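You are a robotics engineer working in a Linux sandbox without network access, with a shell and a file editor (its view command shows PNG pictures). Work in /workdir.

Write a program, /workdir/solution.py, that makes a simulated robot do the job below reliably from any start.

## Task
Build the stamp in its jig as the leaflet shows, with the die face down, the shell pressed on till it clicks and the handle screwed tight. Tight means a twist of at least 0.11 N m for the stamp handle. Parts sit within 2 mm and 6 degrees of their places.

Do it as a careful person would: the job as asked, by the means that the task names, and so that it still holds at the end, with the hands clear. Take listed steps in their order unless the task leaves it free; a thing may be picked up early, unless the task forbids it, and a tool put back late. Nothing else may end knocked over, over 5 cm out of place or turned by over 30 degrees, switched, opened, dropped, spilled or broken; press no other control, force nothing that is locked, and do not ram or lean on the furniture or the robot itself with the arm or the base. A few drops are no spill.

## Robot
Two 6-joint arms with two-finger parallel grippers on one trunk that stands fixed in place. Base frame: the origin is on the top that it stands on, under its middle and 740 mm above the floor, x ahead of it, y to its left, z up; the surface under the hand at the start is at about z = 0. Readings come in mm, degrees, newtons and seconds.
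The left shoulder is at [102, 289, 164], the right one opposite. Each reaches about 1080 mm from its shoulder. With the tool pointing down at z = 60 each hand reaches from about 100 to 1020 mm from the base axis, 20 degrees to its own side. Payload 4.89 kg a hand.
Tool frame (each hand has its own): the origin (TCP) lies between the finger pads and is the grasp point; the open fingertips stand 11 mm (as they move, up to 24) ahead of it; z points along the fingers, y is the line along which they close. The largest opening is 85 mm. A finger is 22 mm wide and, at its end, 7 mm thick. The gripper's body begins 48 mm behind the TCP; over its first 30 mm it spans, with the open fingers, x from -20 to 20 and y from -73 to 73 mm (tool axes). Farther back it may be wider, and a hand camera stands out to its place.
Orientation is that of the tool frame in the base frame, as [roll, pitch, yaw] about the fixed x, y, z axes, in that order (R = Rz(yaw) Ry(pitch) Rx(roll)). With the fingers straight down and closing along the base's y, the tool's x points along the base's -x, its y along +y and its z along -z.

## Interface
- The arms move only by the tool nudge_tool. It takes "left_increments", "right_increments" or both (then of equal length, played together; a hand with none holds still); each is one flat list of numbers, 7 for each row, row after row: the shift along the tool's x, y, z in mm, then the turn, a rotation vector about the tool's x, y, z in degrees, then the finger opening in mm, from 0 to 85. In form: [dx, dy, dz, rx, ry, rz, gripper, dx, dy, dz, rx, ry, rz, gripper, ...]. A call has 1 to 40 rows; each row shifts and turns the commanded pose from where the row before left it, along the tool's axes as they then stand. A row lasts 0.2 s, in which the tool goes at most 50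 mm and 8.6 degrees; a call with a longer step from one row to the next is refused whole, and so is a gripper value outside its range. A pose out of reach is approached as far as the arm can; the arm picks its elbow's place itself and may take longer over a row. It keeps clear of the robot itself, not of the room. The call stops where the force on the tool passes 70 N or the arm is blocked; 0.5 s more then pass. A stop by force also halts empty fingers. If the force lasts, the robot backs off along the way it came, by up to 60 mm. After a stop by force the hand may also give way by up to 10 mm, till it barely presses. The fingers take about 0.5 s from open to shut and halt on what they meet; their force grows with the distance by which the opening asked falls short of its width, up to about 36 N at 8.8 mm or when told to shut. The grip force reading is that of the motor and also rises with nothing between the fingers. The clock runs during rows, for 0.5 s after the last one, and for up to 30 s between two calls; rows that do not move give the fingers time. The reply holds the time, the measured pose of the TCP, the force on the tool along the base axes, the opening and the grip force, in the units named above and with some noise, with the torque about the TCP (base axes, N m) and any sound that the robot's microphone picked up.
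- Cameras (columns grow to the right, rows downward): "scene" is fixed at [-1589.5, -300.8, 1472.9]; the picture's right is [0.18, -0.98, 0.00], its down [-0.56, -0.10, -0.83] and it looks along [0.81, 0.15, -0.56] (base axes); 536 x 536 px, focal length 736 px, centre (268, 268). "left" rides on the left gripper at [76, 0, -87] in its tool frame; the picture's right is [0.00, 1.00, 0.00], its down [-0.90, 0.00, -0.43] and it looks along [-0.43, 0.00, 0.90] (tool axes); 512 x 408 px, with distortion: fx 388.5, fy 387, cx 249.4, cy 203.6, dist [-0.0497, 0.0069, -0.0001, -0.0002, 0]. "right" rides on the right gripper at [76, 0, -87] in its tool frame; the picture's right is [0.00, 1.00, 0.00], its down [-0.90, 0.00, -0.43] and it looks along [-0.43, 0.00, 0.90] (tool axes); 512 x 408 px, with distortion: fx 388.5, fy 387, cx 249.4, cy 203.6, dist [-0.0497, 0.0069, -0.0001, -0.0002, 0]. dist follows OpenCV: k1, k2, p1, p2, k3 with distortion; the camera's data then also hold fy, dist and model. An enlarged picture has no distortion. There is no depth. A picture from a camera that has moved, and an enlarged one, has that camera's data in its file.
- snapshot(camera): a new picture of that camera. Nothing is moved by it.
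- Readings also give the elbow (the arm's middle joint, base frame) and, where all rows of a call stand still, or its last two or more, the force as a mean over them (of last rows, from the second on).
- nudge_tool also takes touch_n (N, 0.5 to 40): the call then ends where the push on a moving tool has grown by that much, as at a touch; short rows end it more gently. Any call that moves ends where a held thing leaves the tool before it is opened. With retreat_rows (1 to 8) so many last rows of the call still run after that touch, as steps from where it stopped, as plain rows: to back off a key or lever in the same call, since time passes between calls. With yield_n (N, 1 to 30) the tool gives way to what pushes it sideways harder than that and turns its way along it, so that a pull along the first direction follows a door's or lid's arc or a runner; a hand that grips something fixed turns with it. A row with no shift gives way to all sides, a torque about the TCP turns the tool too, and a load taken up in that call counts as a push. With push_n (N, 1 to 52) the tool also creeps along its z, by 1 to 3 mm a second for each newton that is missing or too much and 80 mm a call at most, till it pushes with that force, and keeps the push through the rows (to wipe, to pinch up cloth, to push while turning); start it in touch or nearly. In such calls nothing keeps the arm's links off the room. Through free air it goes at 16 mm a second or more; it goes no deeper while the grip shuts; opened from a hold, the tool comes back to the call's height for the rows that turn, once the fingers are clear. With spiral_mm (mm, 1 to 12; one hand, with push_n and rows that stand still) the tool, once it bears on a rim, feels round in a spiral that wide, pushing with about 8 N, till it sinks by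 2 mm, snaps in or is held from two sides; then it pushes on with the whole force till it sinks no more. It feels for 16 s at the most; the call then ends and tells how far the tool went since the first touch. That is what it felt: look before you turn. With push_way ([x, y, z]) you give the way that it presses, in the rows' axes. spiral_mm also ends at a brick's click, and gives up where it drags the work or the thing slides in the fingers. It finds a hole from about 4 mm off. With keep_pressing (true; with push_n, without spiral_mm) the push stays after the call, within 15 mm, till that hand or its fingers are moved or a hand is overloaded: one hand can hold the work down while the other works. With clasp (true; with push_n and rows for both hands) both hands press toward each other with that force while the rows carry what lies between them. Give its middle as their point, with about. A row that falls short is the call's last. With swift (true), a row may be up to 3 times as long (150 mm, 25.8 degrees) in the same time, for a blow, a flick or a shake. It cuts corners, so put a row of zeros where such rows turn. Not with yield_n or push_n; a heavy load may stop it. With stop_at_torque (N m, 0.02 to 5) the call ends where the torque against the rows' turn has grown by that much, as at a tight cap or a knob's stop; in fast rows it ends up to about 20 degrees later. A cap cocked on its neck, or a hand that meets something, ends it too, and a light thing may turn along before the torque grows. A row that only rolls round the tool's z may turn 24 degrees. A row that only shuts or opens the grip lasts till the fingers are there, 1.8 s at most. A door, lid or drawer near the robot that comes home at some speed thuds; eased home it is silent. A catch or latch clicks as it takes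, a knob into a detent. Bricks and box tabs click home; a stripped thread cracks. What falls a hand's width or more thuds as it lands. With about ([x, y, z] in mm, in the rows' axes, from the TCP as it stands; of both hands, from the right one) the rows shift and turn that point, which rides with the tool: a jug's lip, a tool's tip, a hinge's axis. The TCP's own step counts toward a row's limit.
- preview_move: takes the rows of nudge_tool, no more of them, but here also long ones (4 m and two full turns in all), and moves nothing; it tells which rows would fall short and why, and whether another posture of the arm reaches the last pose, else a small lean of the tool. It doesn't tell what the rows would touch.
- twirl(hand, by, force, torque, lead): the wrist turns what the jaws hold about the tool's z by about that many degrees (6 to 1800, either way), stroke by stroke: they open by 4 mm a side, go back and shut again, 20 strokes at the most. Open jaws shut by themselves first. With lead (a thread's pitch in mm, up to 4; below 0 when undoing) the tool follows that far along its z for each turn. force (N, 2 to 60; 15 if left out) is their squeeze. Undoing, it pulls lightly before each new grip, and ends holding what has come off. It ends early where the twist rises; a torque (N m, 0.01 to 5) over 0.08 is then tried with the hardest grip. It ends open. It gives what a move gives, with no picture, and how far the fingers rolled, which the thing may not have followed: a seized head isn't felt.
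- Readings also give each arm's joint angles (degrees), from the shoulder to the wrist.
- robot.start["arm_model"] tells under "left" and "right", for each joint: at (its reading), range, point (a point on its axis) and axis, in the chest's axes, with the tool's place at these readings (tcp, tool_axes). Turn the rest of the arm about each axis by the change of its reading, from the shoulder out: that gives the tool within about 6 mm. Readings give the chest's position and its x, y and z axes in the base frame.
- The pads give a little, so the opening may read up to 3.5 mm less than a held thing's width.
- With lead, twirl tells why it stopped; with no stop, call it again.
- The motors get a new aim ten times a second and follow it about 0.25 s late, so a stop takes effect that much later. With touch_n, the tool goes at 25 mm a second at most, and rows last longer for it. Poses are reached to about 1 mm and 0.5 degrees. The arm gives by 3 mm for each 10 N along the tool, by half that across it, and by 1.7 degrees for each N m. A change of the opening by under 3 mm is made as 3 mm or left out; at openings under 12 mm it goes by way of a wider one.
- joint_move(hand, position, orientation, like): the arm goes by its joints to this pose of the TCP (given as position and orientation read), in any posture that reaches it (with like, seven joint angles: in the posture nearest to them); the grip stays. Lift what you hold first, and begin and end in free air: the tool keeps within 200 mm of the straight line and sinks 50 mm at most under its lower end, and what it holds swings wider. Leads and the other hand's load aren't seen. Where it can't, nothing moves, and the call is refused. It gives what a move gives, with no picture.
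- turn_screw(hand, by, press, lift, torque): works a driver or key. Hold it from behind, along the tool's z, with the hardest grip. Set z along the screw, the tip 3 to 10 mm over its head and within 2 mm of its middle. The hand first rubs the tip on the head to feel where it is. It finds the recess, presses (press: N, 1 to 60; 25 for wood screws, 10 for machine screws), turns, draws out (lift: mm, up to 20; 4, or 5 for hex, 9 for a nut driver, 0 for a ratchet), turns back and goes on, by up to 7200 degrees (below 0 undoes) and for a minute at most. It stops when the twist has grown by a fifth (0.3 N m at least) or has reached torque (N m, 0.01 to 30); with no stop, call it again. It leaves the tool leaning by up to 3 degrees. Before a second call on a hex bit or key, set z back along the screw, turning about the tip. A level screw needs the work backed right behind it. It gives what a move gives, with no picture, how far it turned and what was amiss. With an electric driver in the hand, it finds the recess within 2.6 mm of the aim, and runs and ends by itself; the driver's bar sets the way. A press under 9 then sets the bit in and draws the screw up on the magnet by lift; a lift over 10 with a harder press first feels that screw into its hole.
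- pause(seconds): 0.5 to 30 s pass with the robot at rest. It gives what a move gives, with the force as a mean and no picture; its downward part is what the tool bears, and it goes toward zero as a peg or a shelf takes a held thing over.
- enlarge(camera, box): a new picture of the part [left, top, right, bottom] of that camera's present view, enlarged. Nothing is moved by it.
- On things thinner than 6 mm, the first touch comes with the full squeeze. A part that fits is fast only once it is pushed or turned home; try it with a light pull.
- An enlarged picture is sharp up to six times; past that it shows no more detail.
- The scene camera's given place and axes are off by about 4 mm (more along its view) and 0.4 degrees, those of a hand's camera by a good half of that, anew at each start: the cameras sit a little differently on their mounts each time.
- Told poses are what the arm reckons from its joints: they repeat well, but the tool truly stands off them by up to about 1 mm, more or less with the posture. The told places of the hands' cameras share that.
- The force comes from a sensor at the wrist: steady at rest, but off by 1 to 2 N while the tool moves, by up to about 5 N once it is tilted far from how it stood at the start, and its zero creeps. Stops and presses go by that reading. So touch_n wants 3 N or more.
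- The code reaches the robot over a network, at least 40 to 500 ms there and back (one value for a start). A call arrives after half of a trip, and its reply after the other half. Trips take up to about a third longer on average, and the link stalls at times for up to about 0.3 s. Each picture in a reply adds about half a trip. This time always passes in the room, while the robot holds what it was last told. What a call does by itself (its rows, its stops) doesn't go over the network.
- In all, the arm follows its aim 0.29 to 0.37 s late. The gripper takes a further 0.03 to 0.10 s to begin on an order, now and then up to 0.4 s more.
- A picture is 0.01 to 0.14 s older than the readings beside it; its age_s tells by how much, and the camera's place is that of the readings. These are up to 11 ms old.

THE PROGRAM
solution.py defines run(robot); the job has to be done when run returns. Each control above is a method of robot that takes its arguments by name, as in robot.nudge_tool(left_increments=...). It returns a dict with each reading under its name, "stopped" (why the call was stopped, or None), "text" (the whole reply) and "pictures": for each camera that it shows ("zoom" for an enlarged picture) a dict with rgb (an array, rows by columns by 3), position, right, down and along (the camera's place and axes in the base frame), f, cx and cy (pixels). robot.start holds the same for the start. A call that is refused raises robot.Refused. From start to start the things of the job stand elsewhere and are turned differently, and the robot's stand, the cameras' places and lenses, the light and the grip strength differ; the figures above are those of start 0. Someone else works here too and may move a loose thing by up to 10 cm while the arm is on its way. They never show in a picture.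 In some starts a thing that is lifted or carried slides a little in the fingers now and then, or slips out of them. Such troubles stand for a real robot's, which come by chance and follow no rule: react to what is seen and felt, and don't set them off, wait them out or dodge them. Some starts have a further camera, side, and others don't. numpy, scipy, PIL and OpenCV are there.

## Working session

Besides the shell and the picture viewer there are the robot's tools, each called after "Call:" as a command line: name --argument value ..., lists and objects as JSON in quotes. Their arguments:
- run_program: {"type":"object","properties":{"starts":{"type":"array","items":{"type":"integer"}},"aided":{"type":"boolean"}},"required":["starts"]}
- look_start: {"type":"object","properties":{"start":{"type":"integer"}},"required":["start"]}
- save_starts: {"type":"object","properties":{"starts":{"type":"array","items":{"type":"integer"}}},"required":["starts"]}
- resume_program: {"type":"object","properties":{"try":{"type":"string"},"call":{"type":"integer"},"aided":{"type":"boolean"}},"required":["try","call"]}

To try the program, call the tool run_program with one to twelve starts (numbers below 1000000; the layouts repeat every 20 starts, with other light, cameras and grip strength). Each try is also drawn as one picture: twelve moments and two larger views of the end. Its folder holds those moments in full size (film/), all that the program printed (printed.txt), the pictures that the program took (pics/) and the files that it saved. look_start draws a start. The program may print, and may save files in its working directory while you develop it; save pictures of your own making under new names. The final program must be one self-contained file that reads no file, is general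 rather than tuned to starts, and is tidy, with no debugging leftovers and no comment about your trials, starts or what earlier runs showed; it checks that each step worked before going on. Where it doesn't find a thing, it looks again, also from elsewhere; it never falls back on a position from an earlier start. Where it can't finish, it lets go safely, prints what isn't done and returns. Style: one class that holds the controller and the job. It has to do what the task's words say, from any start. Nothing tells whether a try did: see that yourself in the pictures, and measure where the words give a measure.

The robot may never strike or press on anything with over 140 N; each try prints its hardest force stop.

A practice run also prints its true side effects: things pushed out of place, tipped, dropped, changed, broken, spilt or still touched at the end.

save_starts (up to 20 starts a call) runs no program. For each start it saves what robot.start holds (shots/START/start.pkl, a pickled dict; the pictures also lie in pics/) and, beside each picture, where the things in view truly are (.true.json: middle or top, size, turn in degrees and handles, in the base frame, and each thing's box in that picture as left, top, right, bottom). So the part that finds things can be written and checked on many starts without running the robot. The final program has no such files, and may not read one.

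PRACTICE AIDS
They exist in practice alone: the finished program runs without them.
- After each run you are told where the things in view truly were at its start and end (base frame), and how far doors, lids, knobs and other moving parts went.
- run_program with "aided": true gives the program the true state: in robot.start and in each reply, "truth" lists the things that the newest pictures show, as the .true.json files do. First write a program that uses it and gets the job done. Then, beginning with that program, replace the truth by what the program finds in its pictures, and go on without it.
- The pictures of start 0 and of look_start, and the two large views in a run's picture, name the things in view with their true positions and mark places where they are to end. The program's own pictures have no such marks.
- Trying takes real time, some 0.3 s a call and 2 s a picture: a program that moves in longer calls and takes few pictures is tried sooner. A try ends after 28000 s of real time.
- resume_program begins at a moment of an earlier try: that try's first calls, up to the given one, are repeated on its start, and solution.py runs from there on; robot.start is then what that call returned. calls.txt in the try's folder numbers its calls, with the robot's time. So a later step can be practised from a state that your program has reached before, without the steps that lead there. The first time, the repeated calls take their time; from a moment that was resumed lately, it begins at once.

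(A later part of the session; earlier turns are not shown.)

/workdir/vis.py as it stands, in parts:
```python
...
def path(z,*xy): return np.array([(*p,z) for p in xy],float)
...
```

Call:
run_program --starts '[1000,1001,1002,1003,1004,1005,1006,1007,1008,1009,1010,1011]' --aided false

```text
start 1000: the program ran to its end; ended at 616 s after 286 calls; force stops 0; side effects: none; picture: runs/040_start1000/film.png
truly, at the start (base frame, mm): stamp frame middle [397.0, 38.0, 8.0], turned -32.0 degrees; stamp die middle [400.0, 161.0, 5.0], turned -108.0 degrees; ink felt middle [212.0, 164.0, 5.0], turned -149.0 degrees; stamp shell middle [213.0, -141.0, 14.0], turned -159.0 degrees; stamp handle middle [164.0, 83.0, 14.0], turned 84.0 degrees; leaflet middle [571.0, 76.0, 133.0], turned -87.0 degrees; pack of photo paper middle [612.0, 607.0, 39.0], turned -93.0 degrees; pack of photo paper middle [610.0, 610.0, 13.0], turned -86.0 degrees
truly, at the end (base frame, mm): stamp frame middle [290.0, 50.0, 20.0], turned -91.0 degrees; stamp die middle [290.0, 50.0, 17.0], turned -91.0 degrees; ink felt middle [290.0, 51.0, 27.0], turned -91.0 degrees; stamp shell middle [290.0, 50.0, 33.0], turned -91.0 degrees; stamp handle middle [290.0, 50.0, 66.0], turned 105.0 degrees; leaflet middle [571.0, 76.0, 133.0], turned -87.0 degrees
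The stamp is built.

start 1001: the program ran to its end; ended at 586 s after 278 calls; force stops 0; side effects: none; picture: runs/040_start1001/film.png
truly, at the start (base frame, mm): stamp frame middle [431.0, 134.0, 8.0], turned -94.0 degrees; stamp handle middle [463.0, 25.0, 14.0], turned -35.0 degrees; leaflet middle [630.0, 107.0, 133.0], turned -88.0 degrees; pack of photo paper middle [662.0, 557.0, 39.0], turned -93.0 degrees; pack of photo paper middle [660.0, 560.0, 13.0], turned -86.0 degrees
truly, at the end (base frame, mm): stamp frame middle [340.0, 0.0, 20.0], turned -91.0 degrees; stamp shell middle [340.0, 0.0, 33.0], turned -91.0 degrees; stamp handle middle [340.0, 0.0, 66.0], turned -94.0 degrees; leaflet middle [630.0, 107.0, 133.0], turned -88.0 degrees
The stamp is built.

start 1002: the program ran to its end; ended at 543 s after 264 calls; force stops 0; side effects: none; picture: runs/040_start1002/film.png
truly, at the start (base frame, mm): stamp frame middle [364.0, -183.0, 8.0], turned -37.0 degrees; stamp die middle [219.0, 137.0, 5.0], turned -94.0 degrees; ink felt middle [295.0, 175.0, 5.0], turned 61.0 degrees; stamp shell middle [206.0, 12.0, 14.0], turned -12.0 degrees; stamp handle middle [223.0, -155.0, 14.0], turned 115.0 degrees; leaflet middle [635.0, -72.0, 133.0], turned -86.0 degrees; box of label rolls middle [700.0, -550.0, 31.0], turned -97.0 degrees
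truly, at the end (base frame, mm): stamp frame middle [340.0, 0.0, 20.0], turned -90.0 degrees; stamp shell middle [340.0, 0.0, 33.0], turned -90.0 degrees; stamp handle middle [340.0, 0.0, 66.0], turned 107.0 degrees; leaflet middle [635.0, -72.0, 133.0], turned -86.0 degrees
The stamp is built.

start 1003: the program ran to its end; ended at 633 s after 292 calls; force stops 0; side effects: none; picture: runs/040_start1003/film.png
truly, at the start (base frame, mm): ink felt middle [354.0, -150.0, 5.0], turned -32.0 degrees; leaflet middle [544.0, -32.0, 133.0], turned -88.0 degrees; box of label rolls middle [600.0, -600.0, 31.0], turned -97.0 degrees
truly, at the end (base frame, mm): ink felt middle [239.0, -50.0, 27.0], turned -91.0 degrees; stamp handle middle [240.0, -50.0, 66.0], turned -75.0 degrees; leaflet middle [544.0, -32.0, 133.0], turned -88.0 degrees
The stamp is built.

start 1004: the program ran to its end; ended at 561 s after 256 calls; force stops 0; side effects: none; picture: runs/040_start1004/film.png
truly, at the start (base frame, mm): leaflet middle [626.0, 32.0, 133.0], turned -86.0 degrees; box of label rolls middle [700.0, -500.0, 31.0], turned -97.0 degrees; pack of photo paper middle [662.0, 607.0, 39.0], turned -93.0 degrees
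truly, at the end (base frame, mm): stamp frame middle [340.0, 50.0, 20.0], turned 89.0 degrees; stamp shell middle [340.0, 50.0, 33.0], turned -91.0 degrees; stamp handle middle [340.0, 50.0, 66.0], turned -75.0 degrees; leaflet middle [626.0, 32.0, 133.0], turned -86.0 degrees
The stamp is built.

start 1005: the program ran to its end; ended at 541 s after 259 calls; force stops 0; side effects: none; picture: runs/040_start1005/film.png
truly, at the start (base frame, mm): stamp frame middle [128.0, 130.0, 8.0], turned -45.0 degrees; stamp die middle [174.0, 46.0, 5.0], turned -138.0 degrees; ink felt middle [336.0, 142.0, 5.0], turned 155.0 degrees; stamp shell middle [146.0, -47.0, 14.0], turned 97.0 degrees; stamp handle middle [325.0, -167.0, 14.0], turned 134.0 degrees; leaflet middle [607.0, -75.0, 133.0], turned -95.0 degrees; pack of photo paper middle [612.0, 557.0, 39.0], turned -93.0 degrees; pack of photo paper middle [610.0, 560.0, 13.0], turned -86.0 degrees
truly, at the end (base frame, mm): stamp frame middle [290.0, 0.0, 20.0], turned -91.0 degrees; ink felt middle [290.0, 0.0, 27.0], turned 89.0 degrees; stamp shell middle [290.0, 0.0, 33.0], turned 89.0 degrees; stamp handle middle [290.0, 0.0, 66.0], turned -72.0 degrees; leaflet middle [607.0, -75.0, 133.0], turned -95.0 degrees
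The stamp is built.

start 1006: the program ran to its end; ended at 526 s after 255 calls; force stops 0; side effects: none; picture: runs/040_start1006/film.png
truly, at the start (base frame, mm): leaflet middle [592.0, -64.0, 133.0], turned -99.0 degrees; box of label rolls middle [650.0, -550.0, 31.0], turned -97.0 degrees; pack of photo paper middle [612.0, 557.0, 39.0], turned -93.0 degrees
truly, at the end (base frame, mm): stamp frame middle [290.0, -1.0, 20.0], turned 90.0 degrees; stamp shell middle [290.0, -1.0, 33.0], turned -90.0 degrees; stamp handle middle [290.0, -1.0, 66.0], turned -71.0 degrees; leaflet middle [592.0, -64.0, 133.0], turned -99.0 degrees
The stamp is built.

start 1007: the program ran to its end; ended at 559 s after 284 calls; force stops 0; side effects: none; picture: runs/040_start1007/film.png
truly, at the start (base frame, mm): stamp frame middle [293.0, -92.0, 8.0], turned -22.0 degrees; stamp die middle [313.0, 197.0, 5.0], turned -15.0 degrees; ink felt middle [437.0, 344.0, 5.0], turned 114.0 degrees; stamp shell middle [404.0, 208.0, 14.0], turned -130.0 degrees; stamp handle middle [362.0, -110.0, 14.0], turned 170.0 degrees; pack of photo paper middle [662.0, 657.0, 39.0], turned -93.0 degrees; pack of photo paper middle [660.0, 660.0, 13.0], turned -86.0 degrees; leaflet middle [633.0, 218.0, 133.0], turned -80.0 degrees
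truly, at the end (base frame, mm): stamp frame middle [340.0, 100.0, 20.0], turned -90.0 degrees; stamp die middle [341.0, 100.0, 17.0], turned -90.0 degrees; ink felt middle [341.0, 100.0, 27.0], turned 90.0 degrees; stamp shell middle [340.0, 100.0, 33.0], turned -90.0 degrees; stamp handle middle [340.0, 100.0, 66.0], turned 84.0 degrees; leaflet middle [633.0, 218.0, 133.0], turned -80.0 degrees
The stamp is built.

start 1008: the program ran to its end; ended at 579 s after 259 calls; force stops 0; side effects: none; picture: runs/040_start1008/film.png
truly, at the start (base frame, mm): stamp frame middle [287.0, 76.0, 8.0], turned -22.0 degrees; stamp die middle [382.0, 69.0, 5.0], turned -30.0 degrees; ink felt middle [326.0, 143.0, 5.0], turned 154.0 degrees; stamp shell middle [466.0, 17.0, 14.0], turned 171.0 degrees; stamp handle middle [262.0, -160.0, 14.0], turned -12.0 degrees; leaflet middle [638.0, -168.0, 133.0], turned -90.0 degrees; pack of photo paper middle [662.0, 507.0, 39.0], turned -93.0 degrees; pack of photo paper middle [660.0, 510.0, 13.0], turned -86.0 degrees
truly, at the end (base frame, mm): stamp frame middle [340.0, -50.0, 20.0], turned -91.0 degrees; stamp die middle [340.0, -50.0, 17.0], turned -91.0 degrees; ink felt middle [340.0, -50.0, 27.0], turned 89.0 degrees; stamp shell middle [340.0, -50.0, 33.0], turned 89.0 degrees; stamp handle middle [340.0, -50.0, 66.0], turned -71.0 degrees; leaflet middle [638.0, -168.0, 133.0], turned -90.0 degrees
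The stamp is built.

start 1009: the program ran to its end; ended at 673 s after 359 calls; force stops 0; side effects: none; picture: runs/040_start1009/film.png
truly, at the start (base frame, mm): ink felt middle [467.0, 110.0, 5.0], turned -78.0 degrees; stamp shell middle [370.0, -154.0, 14.0], turned -42.0 degrees; leaflet middle [648.0, 33.0, 133.0], turned -90.0 degrees; pack of photo paper middle [662.0, 557.0, 39.0], turned -93.0 degrees; pack of photo paper middle [660.0, 560.0, 13.0], turned -86.0 degrees
truly, at the end (base frame, mm): stamp frame middle [340.0, -1.0, 20.0], turned -90.0 degrees; ink felt middle [340.0, 0.0, 27.0], turned -90.0 degrees; stamp shell middle [340.0, -1.0, 33.0], turned 90.0 degrees; stamp handle middle [340.0, -1.0, 66.0], turned 100.0 degrees; leaflet middle [648.0, 33.0, 133.0], turned -90.0 degrees
The stamp is built.

start 1010: the program ran to its end; ended at 813 s after 373 calls; force stops 0; side effects: none; picture: runs/040_start1010/film.png
truly, at the start (base frame, mm): stamp frame middle [312.0, -225.0, 8.0], turned -56.0 degrees; stamp die middle [472.0, 160.0, 5.0], turned 12.0 degrees; ink felt middle [220.0, 219.0, 5.0], turned 6.0 degrees; stamp shell middle [221.0, -193.0, 14.0], turned 121.0 degrees; stamp handle middle [395.0, -274.0, 14.0], turned -30.0 degrees; leaflet middle [605.0, -134.0, 133.0], turned -85.0 degrees; box of label rolls middle [700.0, -650.0, 31.0], turned -97.0 degrees; pack of photo paper middle [662.0, 457.0, 39.0], turned -93.0 degrees; pack of photo paper middle [660.0, 460.0, 13.0], turned -86.0 degrees
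truly, at the end (base frame, mm): stamp frame middle [340.0, -100.0, 20.0], turned -91.0 degrees; stamp die middle [341.0, -100.0, 17.0], turned 89.0 degrees; stamp shell middle [340.0, -100.0, 33.0], turned 89.0 degrees; stamp handle middle [340.0, -100.0, 66.0], turned 24.0 degrees; leaflet middle [605.0, -134.0, 133.0], turned -85.0 degrees
The stamp is built.

start 1011: the program ran to its end; ended at 639 s after 321 calls; force stops 0; side effects: none; picture: runs/040_start1011/film.png
truly, at the start (base frame, mm): stamp die middle [414.0, 315.0, 5.0], turned -33.0 degrees; stamp shell middle [206.0, -240.0, 14.0], turned -130.0 degrees; leaflet middle [503.0, -134.0, 133.0], turned -91.0 degrees; pack of photo paper middle [562.0, 557.0, 39.0], turned -93.0 degrees; pack of photo paper middle [560.0, 560.0, 13.0], turned -86.0 degrees
truly, at the end (base frame, mm): stamp frame middle [240.0, 0.0, 20.0], turned 89.0 degrees; stamp shell middle [240.0, 0.0, 33.0], turned -91.0 degrees; stamp handle middle [240.0, 0.0, 66.0], turned -101.0 degrees; leaflet middle [503.0, -134.0, 133.0], turned -91.0 degrees
The stamp is built.
```

```bash
cd /workdir && ls runs/040_start1000 runs/040_start1000/film && head -5 runs/040_start1000/calls.txt | cut -c1-300 && tail -25 runs/040_start1000/calls.txt | cut -c1-260; cat summ.sh; cat dev.py | head -80
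```

```text
runs/040_start1000:
calls.txt
film
film.png
pics
printed.txt
solution.py

runs/040_start1000/film:
00_0s.png
01_28s.png
02_57s.png
03_93s.png
04_118s.png
05_147s.png
06_187s.png
07_233s.png
08_290s.png
09_405s.png
10_501s.png
11_616s.png
1 2.1 s nudge_tool
2 3.8 s nudge_tool
3 10.7 s nudge_tool
4 12.4 s nudge_tool
5 12.7 s preview_move
262 576.9 s pause
263 578.2 s pause
264 579.5 s pause
265 580.7 s pause
266 582.0 s pause
267 583.7 s nudge_tool
268 585.0 s pause
269 586.2 s pause
270 587.5 s pause
271 588.8 s pause
272 590.0 s pause
273 591.8 s nudge_tool
274 593.0 s pause
275 594.3 s pause
276 595.5 s pause
277 596.8 s pause
278 598.1 s pause
279 600.0 s nudge_tool
280 601.7 s nudge_tool
281 605.0 s nudge_tool
282 607.6 s nudge_tool
283 609.1 s nudge_tool
284 610.6 s nudge_tool
285 613.4 s nudge_tool
286 615.7 s nudge_tool
#!/bin/bash
# one line per run: events other than the plain flow
for f in "$@"; do echo "$(basename $f): $(grep -E "^install|DROP|<locate|<retake|<tamp|sank|gave up|left the tool|<seize -> False|<look_at -> None|<seated -> False|<tip_over -> None|SHORT|blocked|pop|crack|<search|<calibrate|<carry -> False" $f/log.txt | sed -E -e 's/^install\((..).*/|\1/' -e 's/^ *DROP.*/D/' -e 's/^ *<locate -> None.*/Lnone/' -e 's/^ *<locate.* t([0-9]+) *$/L\1/' -e 's/^ *<locate.*/L/' -e 's/^ *<retake -> (.).*/R\1/' -e 's/.*<tamp.*/tamp/' -e 's/.*sank.*/spiral/' -e 's/.*left the tool.*/slip/' -e 's/.*<seize.*/miss/' -e 's/.*<look_at.*/gone/' -e 's/.*<seated.*/x/' -e 's/.*<tip_over.*/tipfail/' -e 's/.*SHORT.*/SHORT/' -e 's/.*blocked.*/BLOCKED/' -e 's/.*<search.*/s/' -e 's/.*<calibrate.*/cal/' -e 's/.*<carry.*/cF/' -e 's/.* pop .*/POP/' | cut -c1-40 | tr '\n' ' ')"; done


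# ---------------- development wrapper ----------------
def _dev():
    import time, functools, pickle
    S = StampBuilder; log = open('log.txt', 'w', buffering=1); depth = [0]; truth = {}; count = [0]
    def short(v):
        if isinstance(v, SimpleNamespace):
            d = dict(vars(v))
            if 'axes' in d:
                A = d.pop('axes'); d['yaw'] = S.heading(A)
                if A[2, 2] < 0.9999: d['tilt'] = float(round(np.degrees(np.arccos(A[2, 2]))))
            return '<' + ' '.join(f'{k}={short(x)}' for k, x in d.items() if k != 'seen') + '>'
        if isinstance(v, dict): return 'view' if 'rgb' in v else str(v)
        if isinstance(v, (list, tuple, np.ndarray)): return '[' + ','.join(short(x) for x in v) + ']'
        if isinstance(v, (float, np.floating)): return (f'{v:.2f}' if abs(v) < 3 else f'{v:.1f}').rstrip('0').rstrip('.')
        return str(v)
    def say(*a): print('  ' * depth[0] + ' '.join(map(str, a)), file=log)
    def tr(name):
        for k, t in truth.items():
            if name.split()[-1] in k and ('stamp' in k or 'felt' in k): return f"true {short(t['centre'])} y{t['yaw']} t{t['tilt']}"
        return ''
    def wrap(name):
        f = getattr(S, name)
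        @functools.wraps(f)
        def g(self, *a, **k):
            say(f'{name}({",".join(short(x) for x in a)}) t={self.state["time"]} #{count[0]}'); depth[0] += 1
            try: r = f(self, *a, **k)
            finally: depth[0] -= 1
            if name == 'carry' and r and 'handle' in self.held.shape and truth: self.robot.snapshot(camera=self.hand); say('HELD', tr('handle'))
            say(f'<{name} -> {short(r)} @{short(self.here())} w={self.read("grip_width")}', tr(a[0]) if name in ('locate', 'seated', 'put_right') else '', f'T={self.read("ft_torque")[2]} F={self.read("contact_force")}' if name == 'roll' else '')
            return r
        setattr(S, name, g)
    for n in 'install pick insert seated probe click search calibrate swing_to carry set_down screw roll settle look_at choose_grip seize locate put_right tip_over free_spot tamp drag retake'.split():
        if hasattr(S, n): wrap(n)
    def draw(self, view, r, screens=()):
        im = view['rgb'][..., ::-1].copy(); hid = self.hidden(view, screens)
        for u in self.outline(view, r.shape, r.place, r.axes)[1] if r else []:
            ok = self.sample(hid, [[u]])[0, 0] == 0
            cv2.circle(im, tuple(int(c) for c in u * 16), 16 if 'dist' not in view else 6, (0, 255, 0) if ok else (255, 0, 255), -1, cv2.LINE_AA, 4)
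        cv2.putText(im, f'{count[0]} {r and r.shape} {getattr(r, "score", 0):.2f}', (3, im.shape[0] - 6), 0, .6, (0, 255, 255), 2)
        return im
    fit0 = S.fit
    def fit(self, views, guess, *a, **k):
        r = fit0(self, views, guess, *a, **k); view = views[0]; shape = guess.shape
        if len(views) > 1:
            if a[0][0][0] < 3: say('pose', short(r))
            return r
        if 'dist' not in view and shape != 'jig' or 'dist' in view and r.score > self.models[shape].least:
            say('spot' if 'dist' in view else 'fit', short(r), 'from', short(guess.place), tr(shape), f'#{count[0]}')
        if 'dist' not in view and shape != 'jig':
            m = self.models[shape]
            if m.badge:
                px = self.project(view, self.block(range(-8, 9), range(-4, 5), [np.vstack(m.solids)[:, 2].max()]) @ r.axes.T + r.place); im = self.cue(view, m.badge[0])
                say('BADGE', shape, round(float(self.sample(im, [px]).mean() - np.median(im)), 2), self.facing(view, r), tr(shape))
            cv2.imwrite(f'fit{count[0]:03d}.jpg', draw(self, view, r, a[2] if len(a) > 2 else ()))
        return r
    S.fit = fit
    pose0 = S.pose
    def pose(self, views, name, centre):
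        r = pose0(self, views, name, centre)
        pickle.dump([dict(name=name, views=views, truth=dict(truth), things=dict(self.things), centre=centre, jig=self.jigs[self.hand])], open(f'loc{count[0]:03d}.pkl', 'wb'))
        cv2.imwrite(f'loc{count[0]:03d}.jpg', np.hstack([draw(self, v, r) for v in (views[0], views[-2])]))
        return r
    S.pose = pose
    class Link:
        def __init__(s, robot): s.r = robot; s.start = robot.start; s.Refused = robot.Refused
        def __getattr__(s, k):
            f = getattr(s.r, k)
            def g(**a):
                r = f(**a); count[0] += 1
                for t in r.get('truth', []): truth[t['name']] = t
                h = 'left' if 'left_increments' in a or a.get('hand') == 'left' else 'right'
                if k != 'preview_move' and (r.get('stopped') or r.get('heard') or 'reach' in r['text']):
                    say('!', k, f'#{count[0]}', str(r.get('stopped'))[:110], r.get('heard') or '', r.get(h + '_position'), 'F', r.get(h + '_contact_force'), 'w', r.get(h + '_grip_width'), 'SHORT ' + r['text'][r['text'].find('reach') - 80:][:200].replace('\n', ' ') if 'reach' in r['text'] else '')
                return r
            return g
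    def run(robot):
        t0 = time.process_time(); b = S(Link(robot))
        if 'experiment' in globals(): experiment(b, truth, say)
```

View /workdir/runs/040_start1010/film.png

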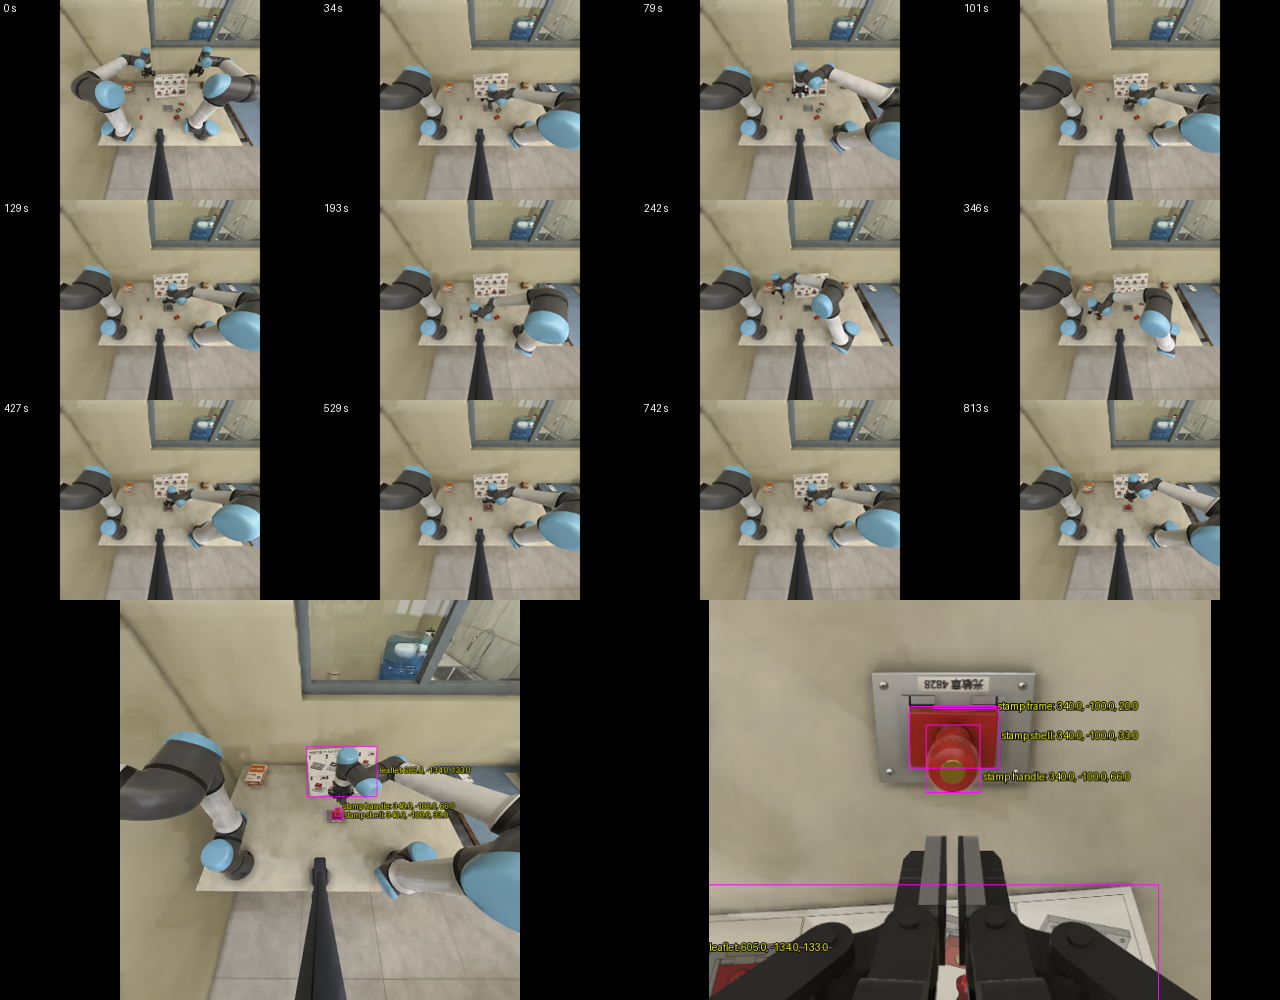

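```bash
cd /workdir && for d in runs/040_*; do echo "$(basename $d): $(awk '$4=="snapshot"{printf "s"} $4=="enlarge"{printf "E"} $4=="pause"{printf "."}' $d/calls.txt | sed -E 's/\.{5}/t/g')"; done; ls runs/040_start1010/pics | head -60 | tr '\n' ' '
```

```text
040_start1000: ssEEEEssssEEEsssssEEEEEEEEttttttttt
040_start1001: ssEEEEsssssEEEEEEEEEEttttttttt
040_start1002: ssEEEEssssEEEEEEEEEEtttttttt
040_start1003: ssEEEEssssEEEEsssssEEEEEEEEEEEtttttt
040_start1004: ssEEEEsssEEEEEEEEEEtttttttt
040_start1005: ssEEEEsssEEEEEEEEEEttttttttt
040_start1006: ssEEEEsssssEEEEEEEEEEtttttt
040_start1007: ssEEEEssssssEEEsssssEEEEEEEEttttttt
040_start1008: ssEEEEssssEEEEEEEEEEttttttttt
040_start1009: sssEEEEssssEsssssEEEEEEssssssssssEEEEEtttttttttttt
040_start1010: sssEEEEssssEssssssssssEEEsssssEsssssEEEEEEEEsssssEtttttt
040_start1011: ssEEEEsssssEEEsssssEEEEEEEEEEssssEttttttt
000_left.json 000_left.png 000_right.json 000_right.png 000_scene.json 000_scene.png 000_side.json 000_side.png 009_right.json 009_right.png 012_right.json 012_right.png 016_right.json 016_right.png 021_zoom.json 021_zoom.png 023_zoom.json 023_zoom.png 026_zoom.json 026_zoom.png 028_zoom.json 028_zoom.png 035_right.json 035_right.png 039_right.json 039_right.png 043_right.json 043_right.png 046_right.json 046_right.png 053_zoom.json 053_zoom.png 066_right.json 066_right.png 070_right.json 070_right.png 074_right.json 074_right.png 077_right.json 077_right.png 081_right.json 081_right.png 100_right.json 100_right.png 103_right.json 103_right.png 106_right.json 106_right.png 110_right.json 110_right.png 113_right.json 113_right.png 118_zoom.json 118_zoom.png 132_zoom.json 132_zoom.png 140_zoom.json 140_zoom.png 149_right.json 149_right.png 
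```

Call:
run_program --starts '[1012,1013,1014,1015,1016,1017,1018,1019,2020,3041,4062,5083]' --aided false

```text
start 1012: the program ran to its end; ended at 562 s after 274 calls; force stops 0; side effects: none; picture: runs/041_start1012/film.png
truly, at the start (base frame, mm): stamp frame middle [288.0, 120.0, 8.0], turned -146.0 degrees; stamp die middle [291.0, 12.0, 5.0], turned -141.0 degrees; ink felt middle [394.0, -246.0, 5.0], turned -114.0 degrees; stamp shell middle [227.0, -190.0, 14.0], turned -145.0 degrees; stamp handle middle [420.0, -43.0, 14.0], turned -125.0 degrees; leaflet middle [647.0, -2.0, 133.0], turned -94.0 degrees; box of label rolls middle [700.0, -650.0, 31.0], turned -97.0 degrees
truly, at the end (base frame, mm): stamp frame middle [340.0, -100.0, 20.0], turned -91.0 degrees; stamp shell middle [340.0, -100.0, 33.0], turned -91.0 degrees; stamp handle middle [340.0, -100.0, 66.0], turned 108.0 degrees; leaflet middle [647.0, -2.0, 133.0], turned -94.0 degrees
The stamp is built.

start 1013: the program ran to its end; ended at 585 s after 295 calls; force stops 0; side effects: none; picture: runs/041_start1013/film.png
truly, at the start (base frame, mm): stamp frame middle [169.0, 67.0, 8.0], turned 95.0 degrees; stamp die middle [160.0, -40.0, 5.0], turned 32.0 degrees; ink felt middle [344.0, -204.0, 5.0], turned -38.0 degrees; stamp shell middle [207.0, -145.0, 14.0], turned -37.0 degrees; stamp handle middle [436.0, -88.0, 14.0], turned -124.0 degrees; leaflet middle [610.0, -91.0, 133.0], turned -91.0 degrees; box of label rolls middle [650.0, -600.0, 31.0], turned -97.0 degrees
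truly, at the end (base frame, mm): stamp frame middle [290.0, -50.0, 20.0], turned 89.0 degrees; stamp shell middle [290.0, -50.0, 33.0], turned -91.0 degrees; stamp handle middle [290.0, -50.0, 66.0], turned -85.0 degrees; leaflet middle [610.0, -91.0, 133.0], turned -91.0 degrees
The stamp is built.

start 1014: the program ran to its end; ended at 845 s after 382 calls; force stops 0; side effects: none; picture: runs/041_start1014/film.png
truly, at the start (base frame, mm): stamp frame middle [470.0, 98.0, 8.0], turned 113.0 degrees; stamp die middle [238.0, 66.0, 5.0], turned 71.0 degrees; ink felt middle [243.0, 304.0, 5.0], turned -9.0 degrees; stamp shell middle [471.0, -72.0, 14.0], turned -43.0 degrees; stamp handle middle [307.0, -117.0, 14.0], turned -164.0 degrees; leaflet middle [641.0, -117.0, 133.0], turned -85.0 degrees; pack of photo paper middle [662.0, 557.0, 39.0], turned -93.0 degrees; pack of photo paper middle [660.0, 560.0, 13.0], turned -86.0 degrees
truly, at the end (base frame, mm): stamp frame middle [340.0, 0.0, 20.0], turned 90.0 degrees; stamp die middle [340.0, 0.0, 17.0], turned 90.0 degrees; ink felt middle [340.0, 0.0, 27.0], turned -90.0 degrees; stamp shell middle [340.0, 0.0, 33.0], turned -90.0 degrees; stamp handle middle [340.0, 0.0, 66.0], turned 87.0 degrees; leaflet middle [641.0, -117.0, 133.0], turned -85.0 degrees
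The stamp is built.

start 1015: the program ran to its end; ended at 685 s after 288 calls; force stops 0; side effects: none; picture: runs/041_start1015/film.png
truly, at the start (base frame, mm): stamp frame middle [354.0, 30.0, 8.0], turned -160.0 degrees; stamp die middle [179.0, 76.0, 5.0], turned -39.0 degrees; ink felt middle [304.0, -190.0, 5.0], turned 17.0 degrees; stamp shell middle [238.0, -261.0, 14.0], turned 78.0 degrees; stamp handle middle [111.0, -52.0, 14.0], turned 150.0 degrees; leaflet middle [514.0, -130.0, 133.0], turned -92.0 degrees; box of label rolls middle [600.0, -650.0, 31.0], turned -97.0 degrees
truly, at the end (base frame, mm): stamp shell middle [240.0, -100.0, 33.0], turned 89.0 degrees; stamp handle middle [240.0, -100.0, 66.0], turned 106.0 degrees; leaflet middle [514.0, -130.0, 133.0], turned -92.0 degrees
The stamp is built.

start 1016: the program ran to its end; ended at 606 s after 290 calls; force stops 0; side effects: none; picture: runs/041_start1016/film.png
truly, at the start (base frame, mm): stamp shell middle [383.0, -89.0, 14.0], turned -67.0 degrees; leaflet middle [557.0, -138.0, 133.0], turned -98.0 degrees; pack of photo paper middle [612.0, 507.0, 39.0], turned -93.0 degrees; pack of photo paper middle [610.0, 510.0, 13.0], turned -86.0 degrees
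truly, at the end (base frame, mm): stamp frame middle [290.0, -50.0, 20.0], turned -91.0 degrees; stamp shell middle [290.0, -50.0, 33.0], turned -91.0 degrees; stamp handle middle [290.0, -50.0, 66.0], turned -79.0 degrees; leaflet middle [557.0, -138.0, 133.0], turned -98.0 degrees
The stamp is built.

start 1017: the program ran to its end; ended at 526 s after 265 calls; force stops 0; side effects: none; picture: runs/041_start1017/film.png
truly, at the start (base frame, mm): stamp shell middle [293.0, -207.0, 14.0], turned 84.0 degrees; leaflet middle [615.0, -51.0, 133.0], turned -106.0 degrees; box of label rolls middle [700.0, -550.0, 31.0], turned -97.0 degrees
truly, at the end (base frame, mm): stamp frame middle [340.0, 0.0, 20.0], turned 89.0 degrees; stamp shell middle [340.0, 0.0, 33.0], turned 89.0 degrees; stamp handle middle [340.0, 0.0, 66.0], turned -63.0 degrees; leaflet middle [615.0, -51.0, 133.0], turned -106.0 degrees
The stamp is built.

start 1018: the program ran to its end; ended at 543 s after 279 calls; force stops 0; side effects: none; picture: runs/041_start1018/film.png
truly, at the start (base frame, mm): stamp frame middle [266.0, 71.0, 8.0], turned -22.0 degrees; stamp die middle [363.0, 229.0, 5.0], turned 127.0 degrees; ink felt middle [395.0, -126.0, 5.0], turned -38.0 degrees; stamp shell middle [419.0, -268.0, 14.0], turned -33.0 degrees; stamp handle middle [239.0, -133.0, 14.0], turned 11.0 degrees; leaflet middle [586.0, -3.0, 133.0], turned -87.0 degrees; box of label rolls middle [700.0, -550.0, 31.0], turned -97.0 degrees
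truly, at the end (base frame, mm): stamp frame middle [340.0, 0.0, 20.0], turned -91.0 degrees; stamp die middle [340.0, 0.0, 17.0], turned 89.0 degrees; ink felt middle [340.0, 0.0, 27.0], turned -91.0 degrees; stamp shell middle [340.0, 0.0, 33.0], turned -91.0 degrees; stamp handle middle [340.0, 0.0, 66.0], turned -63.0 degrees; leaflet middle [586.0, -3.0, 133.0], turned -87.0 degrees
The stamp is built.

start 1019: the program ran to its end; ended at 645 s after 320 calls; force stops 0; side effects: none; picture: runs/041_start1019/film.png
truly, at the start (base frame, mm): stamp frame middle [199.0, -54.0, 8.0], turned 31.0 degrees; stamp die middle [294.0, 357.0, 5.0], turned -14.0 degrees; ink felt middle [473.0, 7.0, 5.0], turned 136.0 degrees; stamp shell middle [418.0, 151.0, 14.0], turned 13.0 degrees; stamp handle middle [334.0, -204.0, 14.0], turned 36.0 degrees; leaflet middle [648.0, -105.0, 133.0], turned -84.0 degrees; pack of photo paper middle [662.0, 557.0, 39.0], turned -93.0 degrees; pack of photo paper middle [660.0, 560.0, 13.0], turned -86.0 degrees; box of label rolls middle [700.0, -550.0, 31.0], turned -97.0 degrees
truly, at the end (base frame, mm): stamp frame middle [341.0, 0.0, 20.0], turned 90.0 degrees; stamp die middle [340.0, 0.0, 17.0], turned -90.0 degrees; ink felt middle [340.0, 0.0, 27.0], turned 90.0 degrees; stamp shell middle [341.0, 0.0, 33.0], turned 90.0 degrees; stamp handle middle [341.0, 0.0, 66.0], turned 106.0 degrees; leaflet middle [648.0, -105.0, 133.0], turned -84.0 degrees
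The stamp is built.

start 2020: the program ran to its end; ended at 515 s after 255 calls; force stops 0; side effects: none; picture: runs/041_start2020/film.png
truly, at the start (base frame, mm): stamp frame middle [397.0, 38.0, 8.0], turned -32.0 degrees; stamp die middle [400.0, 161.0, 5.0], turned -108.0 degrees; ink felt middle [212.0, 164.0, 5.0], turned -149.0 degrees; stamp shell middle [213.0, -141.0, 14.0], turned -159.0 degrees; stamp handle middle [164.0, 83.0, 14.0], turned 84.0 degrees; leaflet middle [571.0, 75.0, 133.0], turned -87.0 degrees; pack of photo paper middle [612.0, 607.0, 39.0], turned -93.0 degrees; pack of photo paper middle [610.0, 610.0, 13.0], turned -86.0 degrees
truly, at the end (base frame, mm): stamp frame middle [290.0, 50.0, 20.0], turned -91.0 degrees; stamp shell middle [290.0, 50.0, 33.0], turned -91.0 degrees; stamp handle middle [290.0, 50.0, 66.0], turned -80.0 degrees; leaflet middle [571.0, 75.0, 133.0], turned -87.0 degrees
The stamp is built.

start 3041: the program ran to its end; ended at 545 s after 266 calls; force stops 0; side effects: none; picture: runs/041_start3041/film.png
truly, at the start (base frame, mm): stamp frame middle [431.0, 134.0, 8.0], turned -94.0 degrees; stamp die middle [114.0, 65.0, 5.0], turned -149.0 degrees; ink felt middle [346.0, 136.0, 5.0], turned -87.0 degrees; stamp shell middle [273.0, -138.0, 14.0], turned -166.0 degrees; stamp handle middle [463.0, 25.0, 14.0], turned -35.0 degrees; pack of photo paper middle [662.0, 557.0, 39.0], turned -93.0 degrees; pack of photo paper middle [660.0, 560.0, 13.0], turned -86.0 degrees; leaflet middle [630.0, 107.0, 133.0], turned -88.0 degrees
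truly, at the end (base frame, mm): stamp frame middle [340.0, 0.0, 20.0], turned -90.0 degrees; stamp die middle [341.0, 0.0, 17.0], turned -90.0 degrees; ink felt middle [341.0, 1.0, 27.0], turned -90.0 degrees; stamp shell middle [340.0, 0.0, 33.0], turned -90.0 degrees; stamp handle middle [340.0, 0.0, 66.0], turned 104.0 degrees; leaflet middle [630.0, 107.0, 133.0], turned -88.0 degrees
The stamp is built.

start 4062: the program ran to its end; ended at 574 s after 263 calls; force stops 0; side effects: none; picture: runs/041_start4062/film.png
truly, at the start (base frame, mm): leaflet middle [635.0, -72.0, 133.0], turned -86.0 degrees; box of label rolls middle [700.0, -550.0, 31.0], turned -97.0 degrees; pack of photo paper middle [662.0, 557.0, 39.0], turned -93.0 degrees; pack of photo paper middle [660.0, 560.0, 13.0], turned -86.0 degrees
truly, at the end (base frame, mm): stamp frame middle [340.0, 0.0, 20.0], turned -91.0 degrees; stamp shell middle [340.0, 0.0, 33.0], turned -90.0 degrees; stamp handle middle [340.0, 0.0, 66.0], turned -74.0 degrees; leaflet middle [635.0, -72.0, 133.0], turned -86.0 degrees
The stamp is built.

start 5083: the program ran to its end; ended at 590 s after 286 calls; force stops 0; side effects: none; picture: runs/041_start5083/film.png
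truly, at the start (base frame, mm): stamp frame middle [211.0, -190.0, 8.0], turned 18.0 degrees; stamp die middle [274.0, 231.0, 5.0], turned 75.0 degrees; ink felt middle [354.0, -150.0, 5.0], turned -32.0 degrees; stamp shell middle [45.0, -110.0, 14.0], turned -151.0 degrees; stamp handle middle [72.0, -261.0, 14.0], turned -84.0 degrees; leaflet middle [544.0, -32.0, 133.0], turned -88.0 degrees; box of label rolls middle [600.0, -600.0, 31.0], turned -97.0 degrees
truly, at the end (base frame, mm): ink felt middle [240.0, -50.0, 27.0], turned -91.0 degrees; stamp shell middle [240.0, -50.0, 33.0], turned -91.0 degrees; stamp handle middle [240.0, -50.0, 66.0], turned 114.0 degrees; leaflet middle [544.0, -32.0, 133.0], turned -88.0 degrees
The stamp is built.
```

```bash
cd /workdir && for d in runs/041_*; do echo "$(basename $d): $(awk '$4=="snapshot"{printf "s"} $4=="enlarge"{printf "E"} $4=="pause"{printf "."}' $d/calls.txt | sed -E 's/\.{5}/t/g')"; done
cat > sheet.py <<'E'
import sys, glob, cv2, numpy as np, os
rows=[]
for d in sys.argv[2:]:
    fs=sorted(glob.glob(d+'/pics/*_zoom.png'))[4:]
    ims=[cv2.resize(cv2.imread(f),(110,110),interpolation=cv2.INTER_AREA) for f in fs]
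    for im,f in zip(ims,fs): cv2.putText(im,os.path.basename(f)[:3],(2,106),0,.4,(0,255,255),1)
    lab=np.zeros((110,50,3),np.uint8); cv2.putText(lab,d.split('start')[1],(0,55),0,.5,(255,255,255),1)
    rows.append(np.hstack([lab]+ims+[np.zeros((110,110,3),np.uint8)]*(16-len(ims))))
cv2.imwrite(sys.argv[1],np.vstack(rows))
E
python sheet.py s40.png runs/040_*; python sheet.py s41.png runs/041_*
```

```text
041_start1012: sssEEEEssssEEEEEEEEEEttttttt
041_start1013: ssEEEEssssEEEsssssEEEEEEEEtttttttt
041_start1014: ssEEEEsssEEEEEEEEEssssssssssEEEEEEEsssssEttttttttt
041_start1015: sssEEEEssssEEEEEEEEEEEEEEtttttttt
041_start1016: ssEEEEssssEEEEEEEEEEtttttttttttt
041_start1017: ssEEEEssssEEEEEEEEEEttttttttt
041_start1018: ssssEEEEsssssEEEEEEEEEEttttttttt
041_start1019: ssssEEEEsssssEEEEEEEEEEEEEEtttttttt
041_start2020: ssEEEEssssEEEEEEEEEEttttttt
041_start3041: sssEEEEsssssEEEEEEEEEEttttttttt
041_start4062: ssEEEEssssEEEEEEEEEEttttttttt
041_start5083: ssEEEEsssEEEEEEEEEEEEEEtttttttttTraceback (most recent call last):
  File "/workdir/sheet.py", line 9, in <module>
    cv2.imwrite(sys.argv[1],np.vstack(rows))
                            ~~~~~~~~~^^^^^^
    return _nx.concatenate(arrs, 0, dtype=dtype, casting=casting)
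           ~~~~~~~~~~~~~~~^^^^^^^^^^^^^^^^^^^^^^^^^^^^^^^^^^^^^^^
ValueError: all the input array dimensions except for the concatenation axis must match exactly, but along dimension 1, the array at index 0 has size 1810 and the array at index 2 has size 1920
```

View /workdir/s40.png

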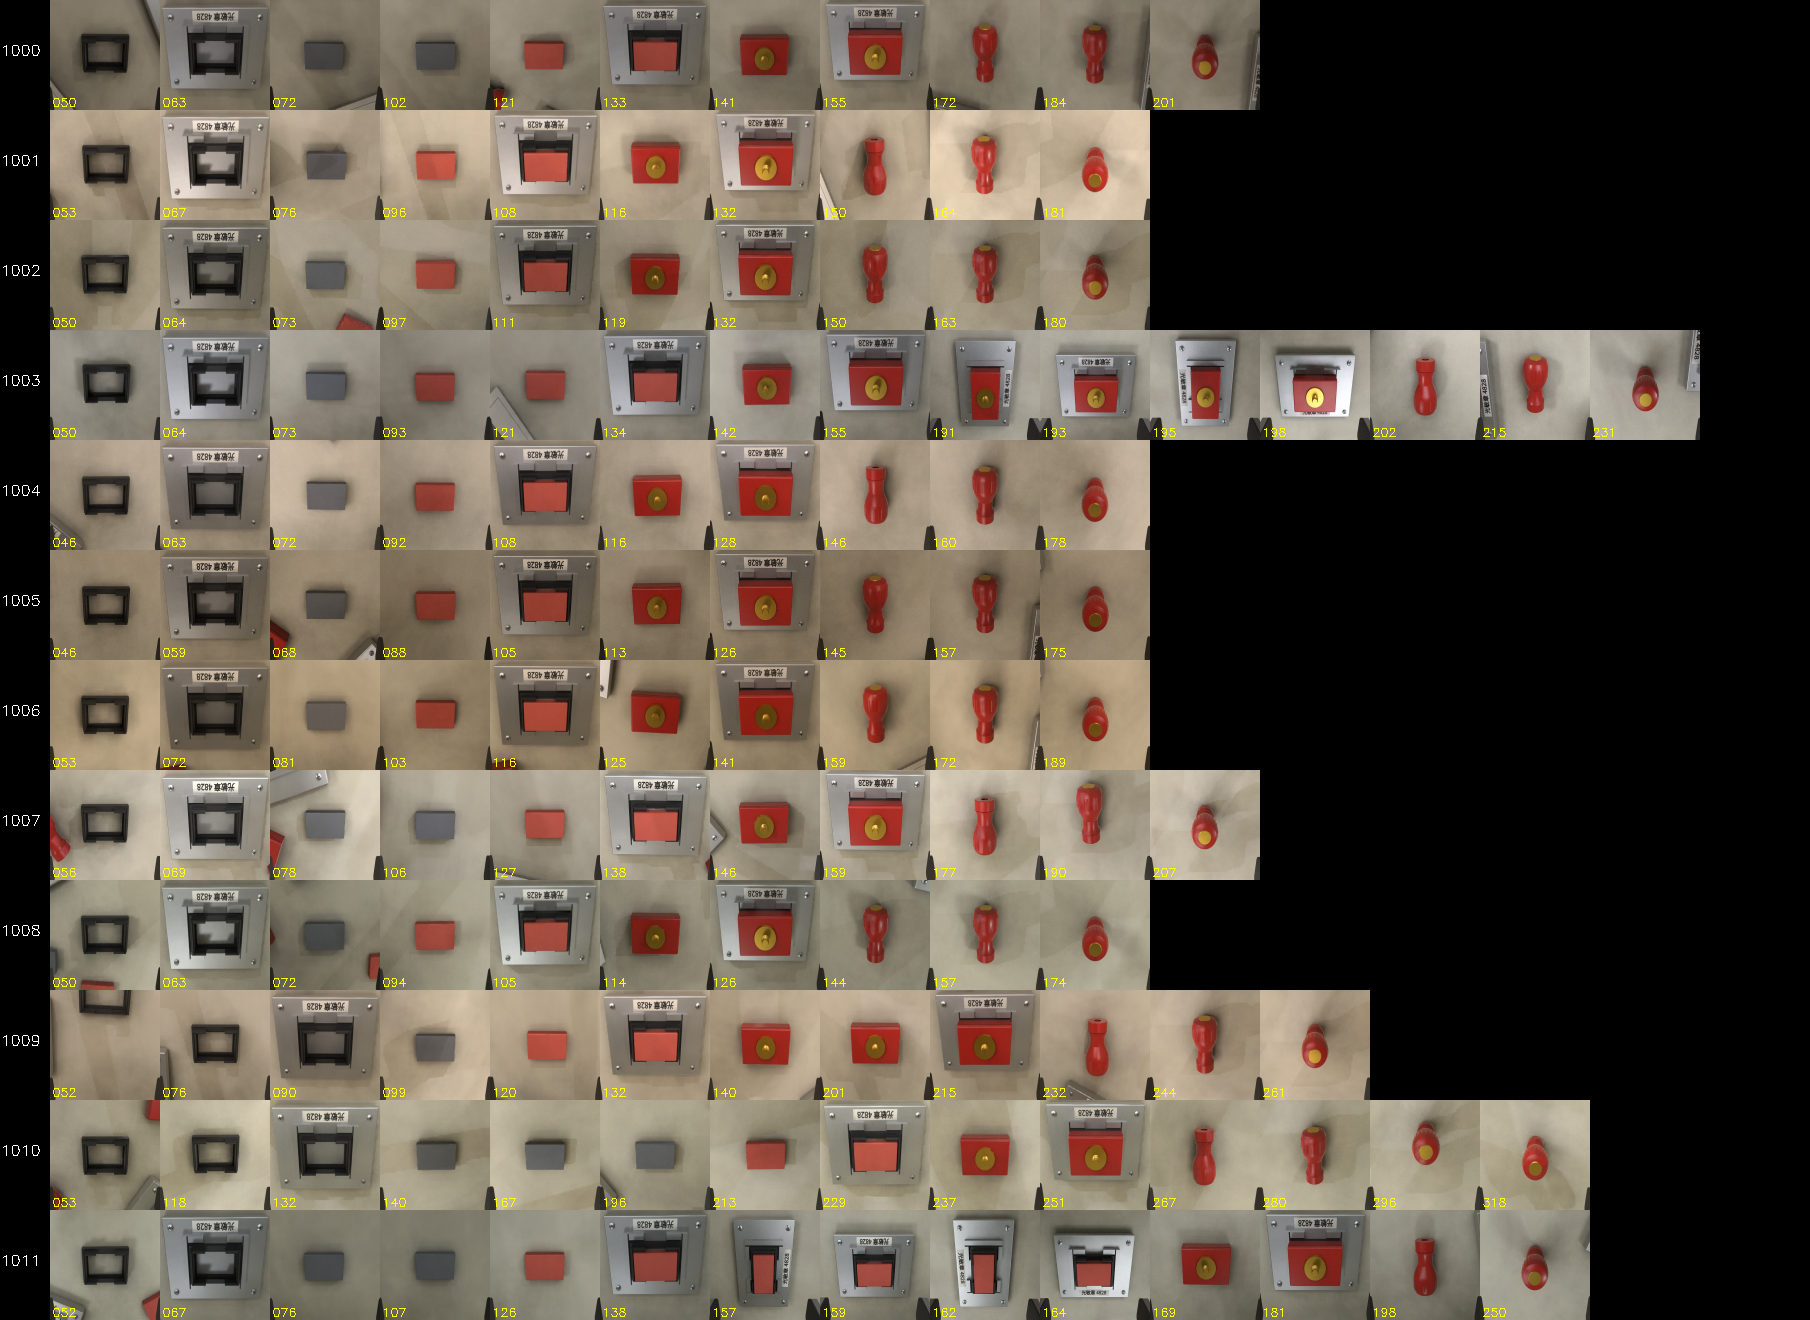

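View /workdir/s41.png

```text
The path /workdir/s41.png does not exist. Please provide a valid path.
```

```bash
cd /workdir && sed -i 's/16-len/18-len/; s/(110,110)/(100,100)/; s/(110,50,3)/(100,50,3)/; s/(110,110,3)/(100,100,3)/; s/(2,106)/(2,96)/' sheet.py && python sheet.py s41.png runs/041_*
```

```text
(no output)
```

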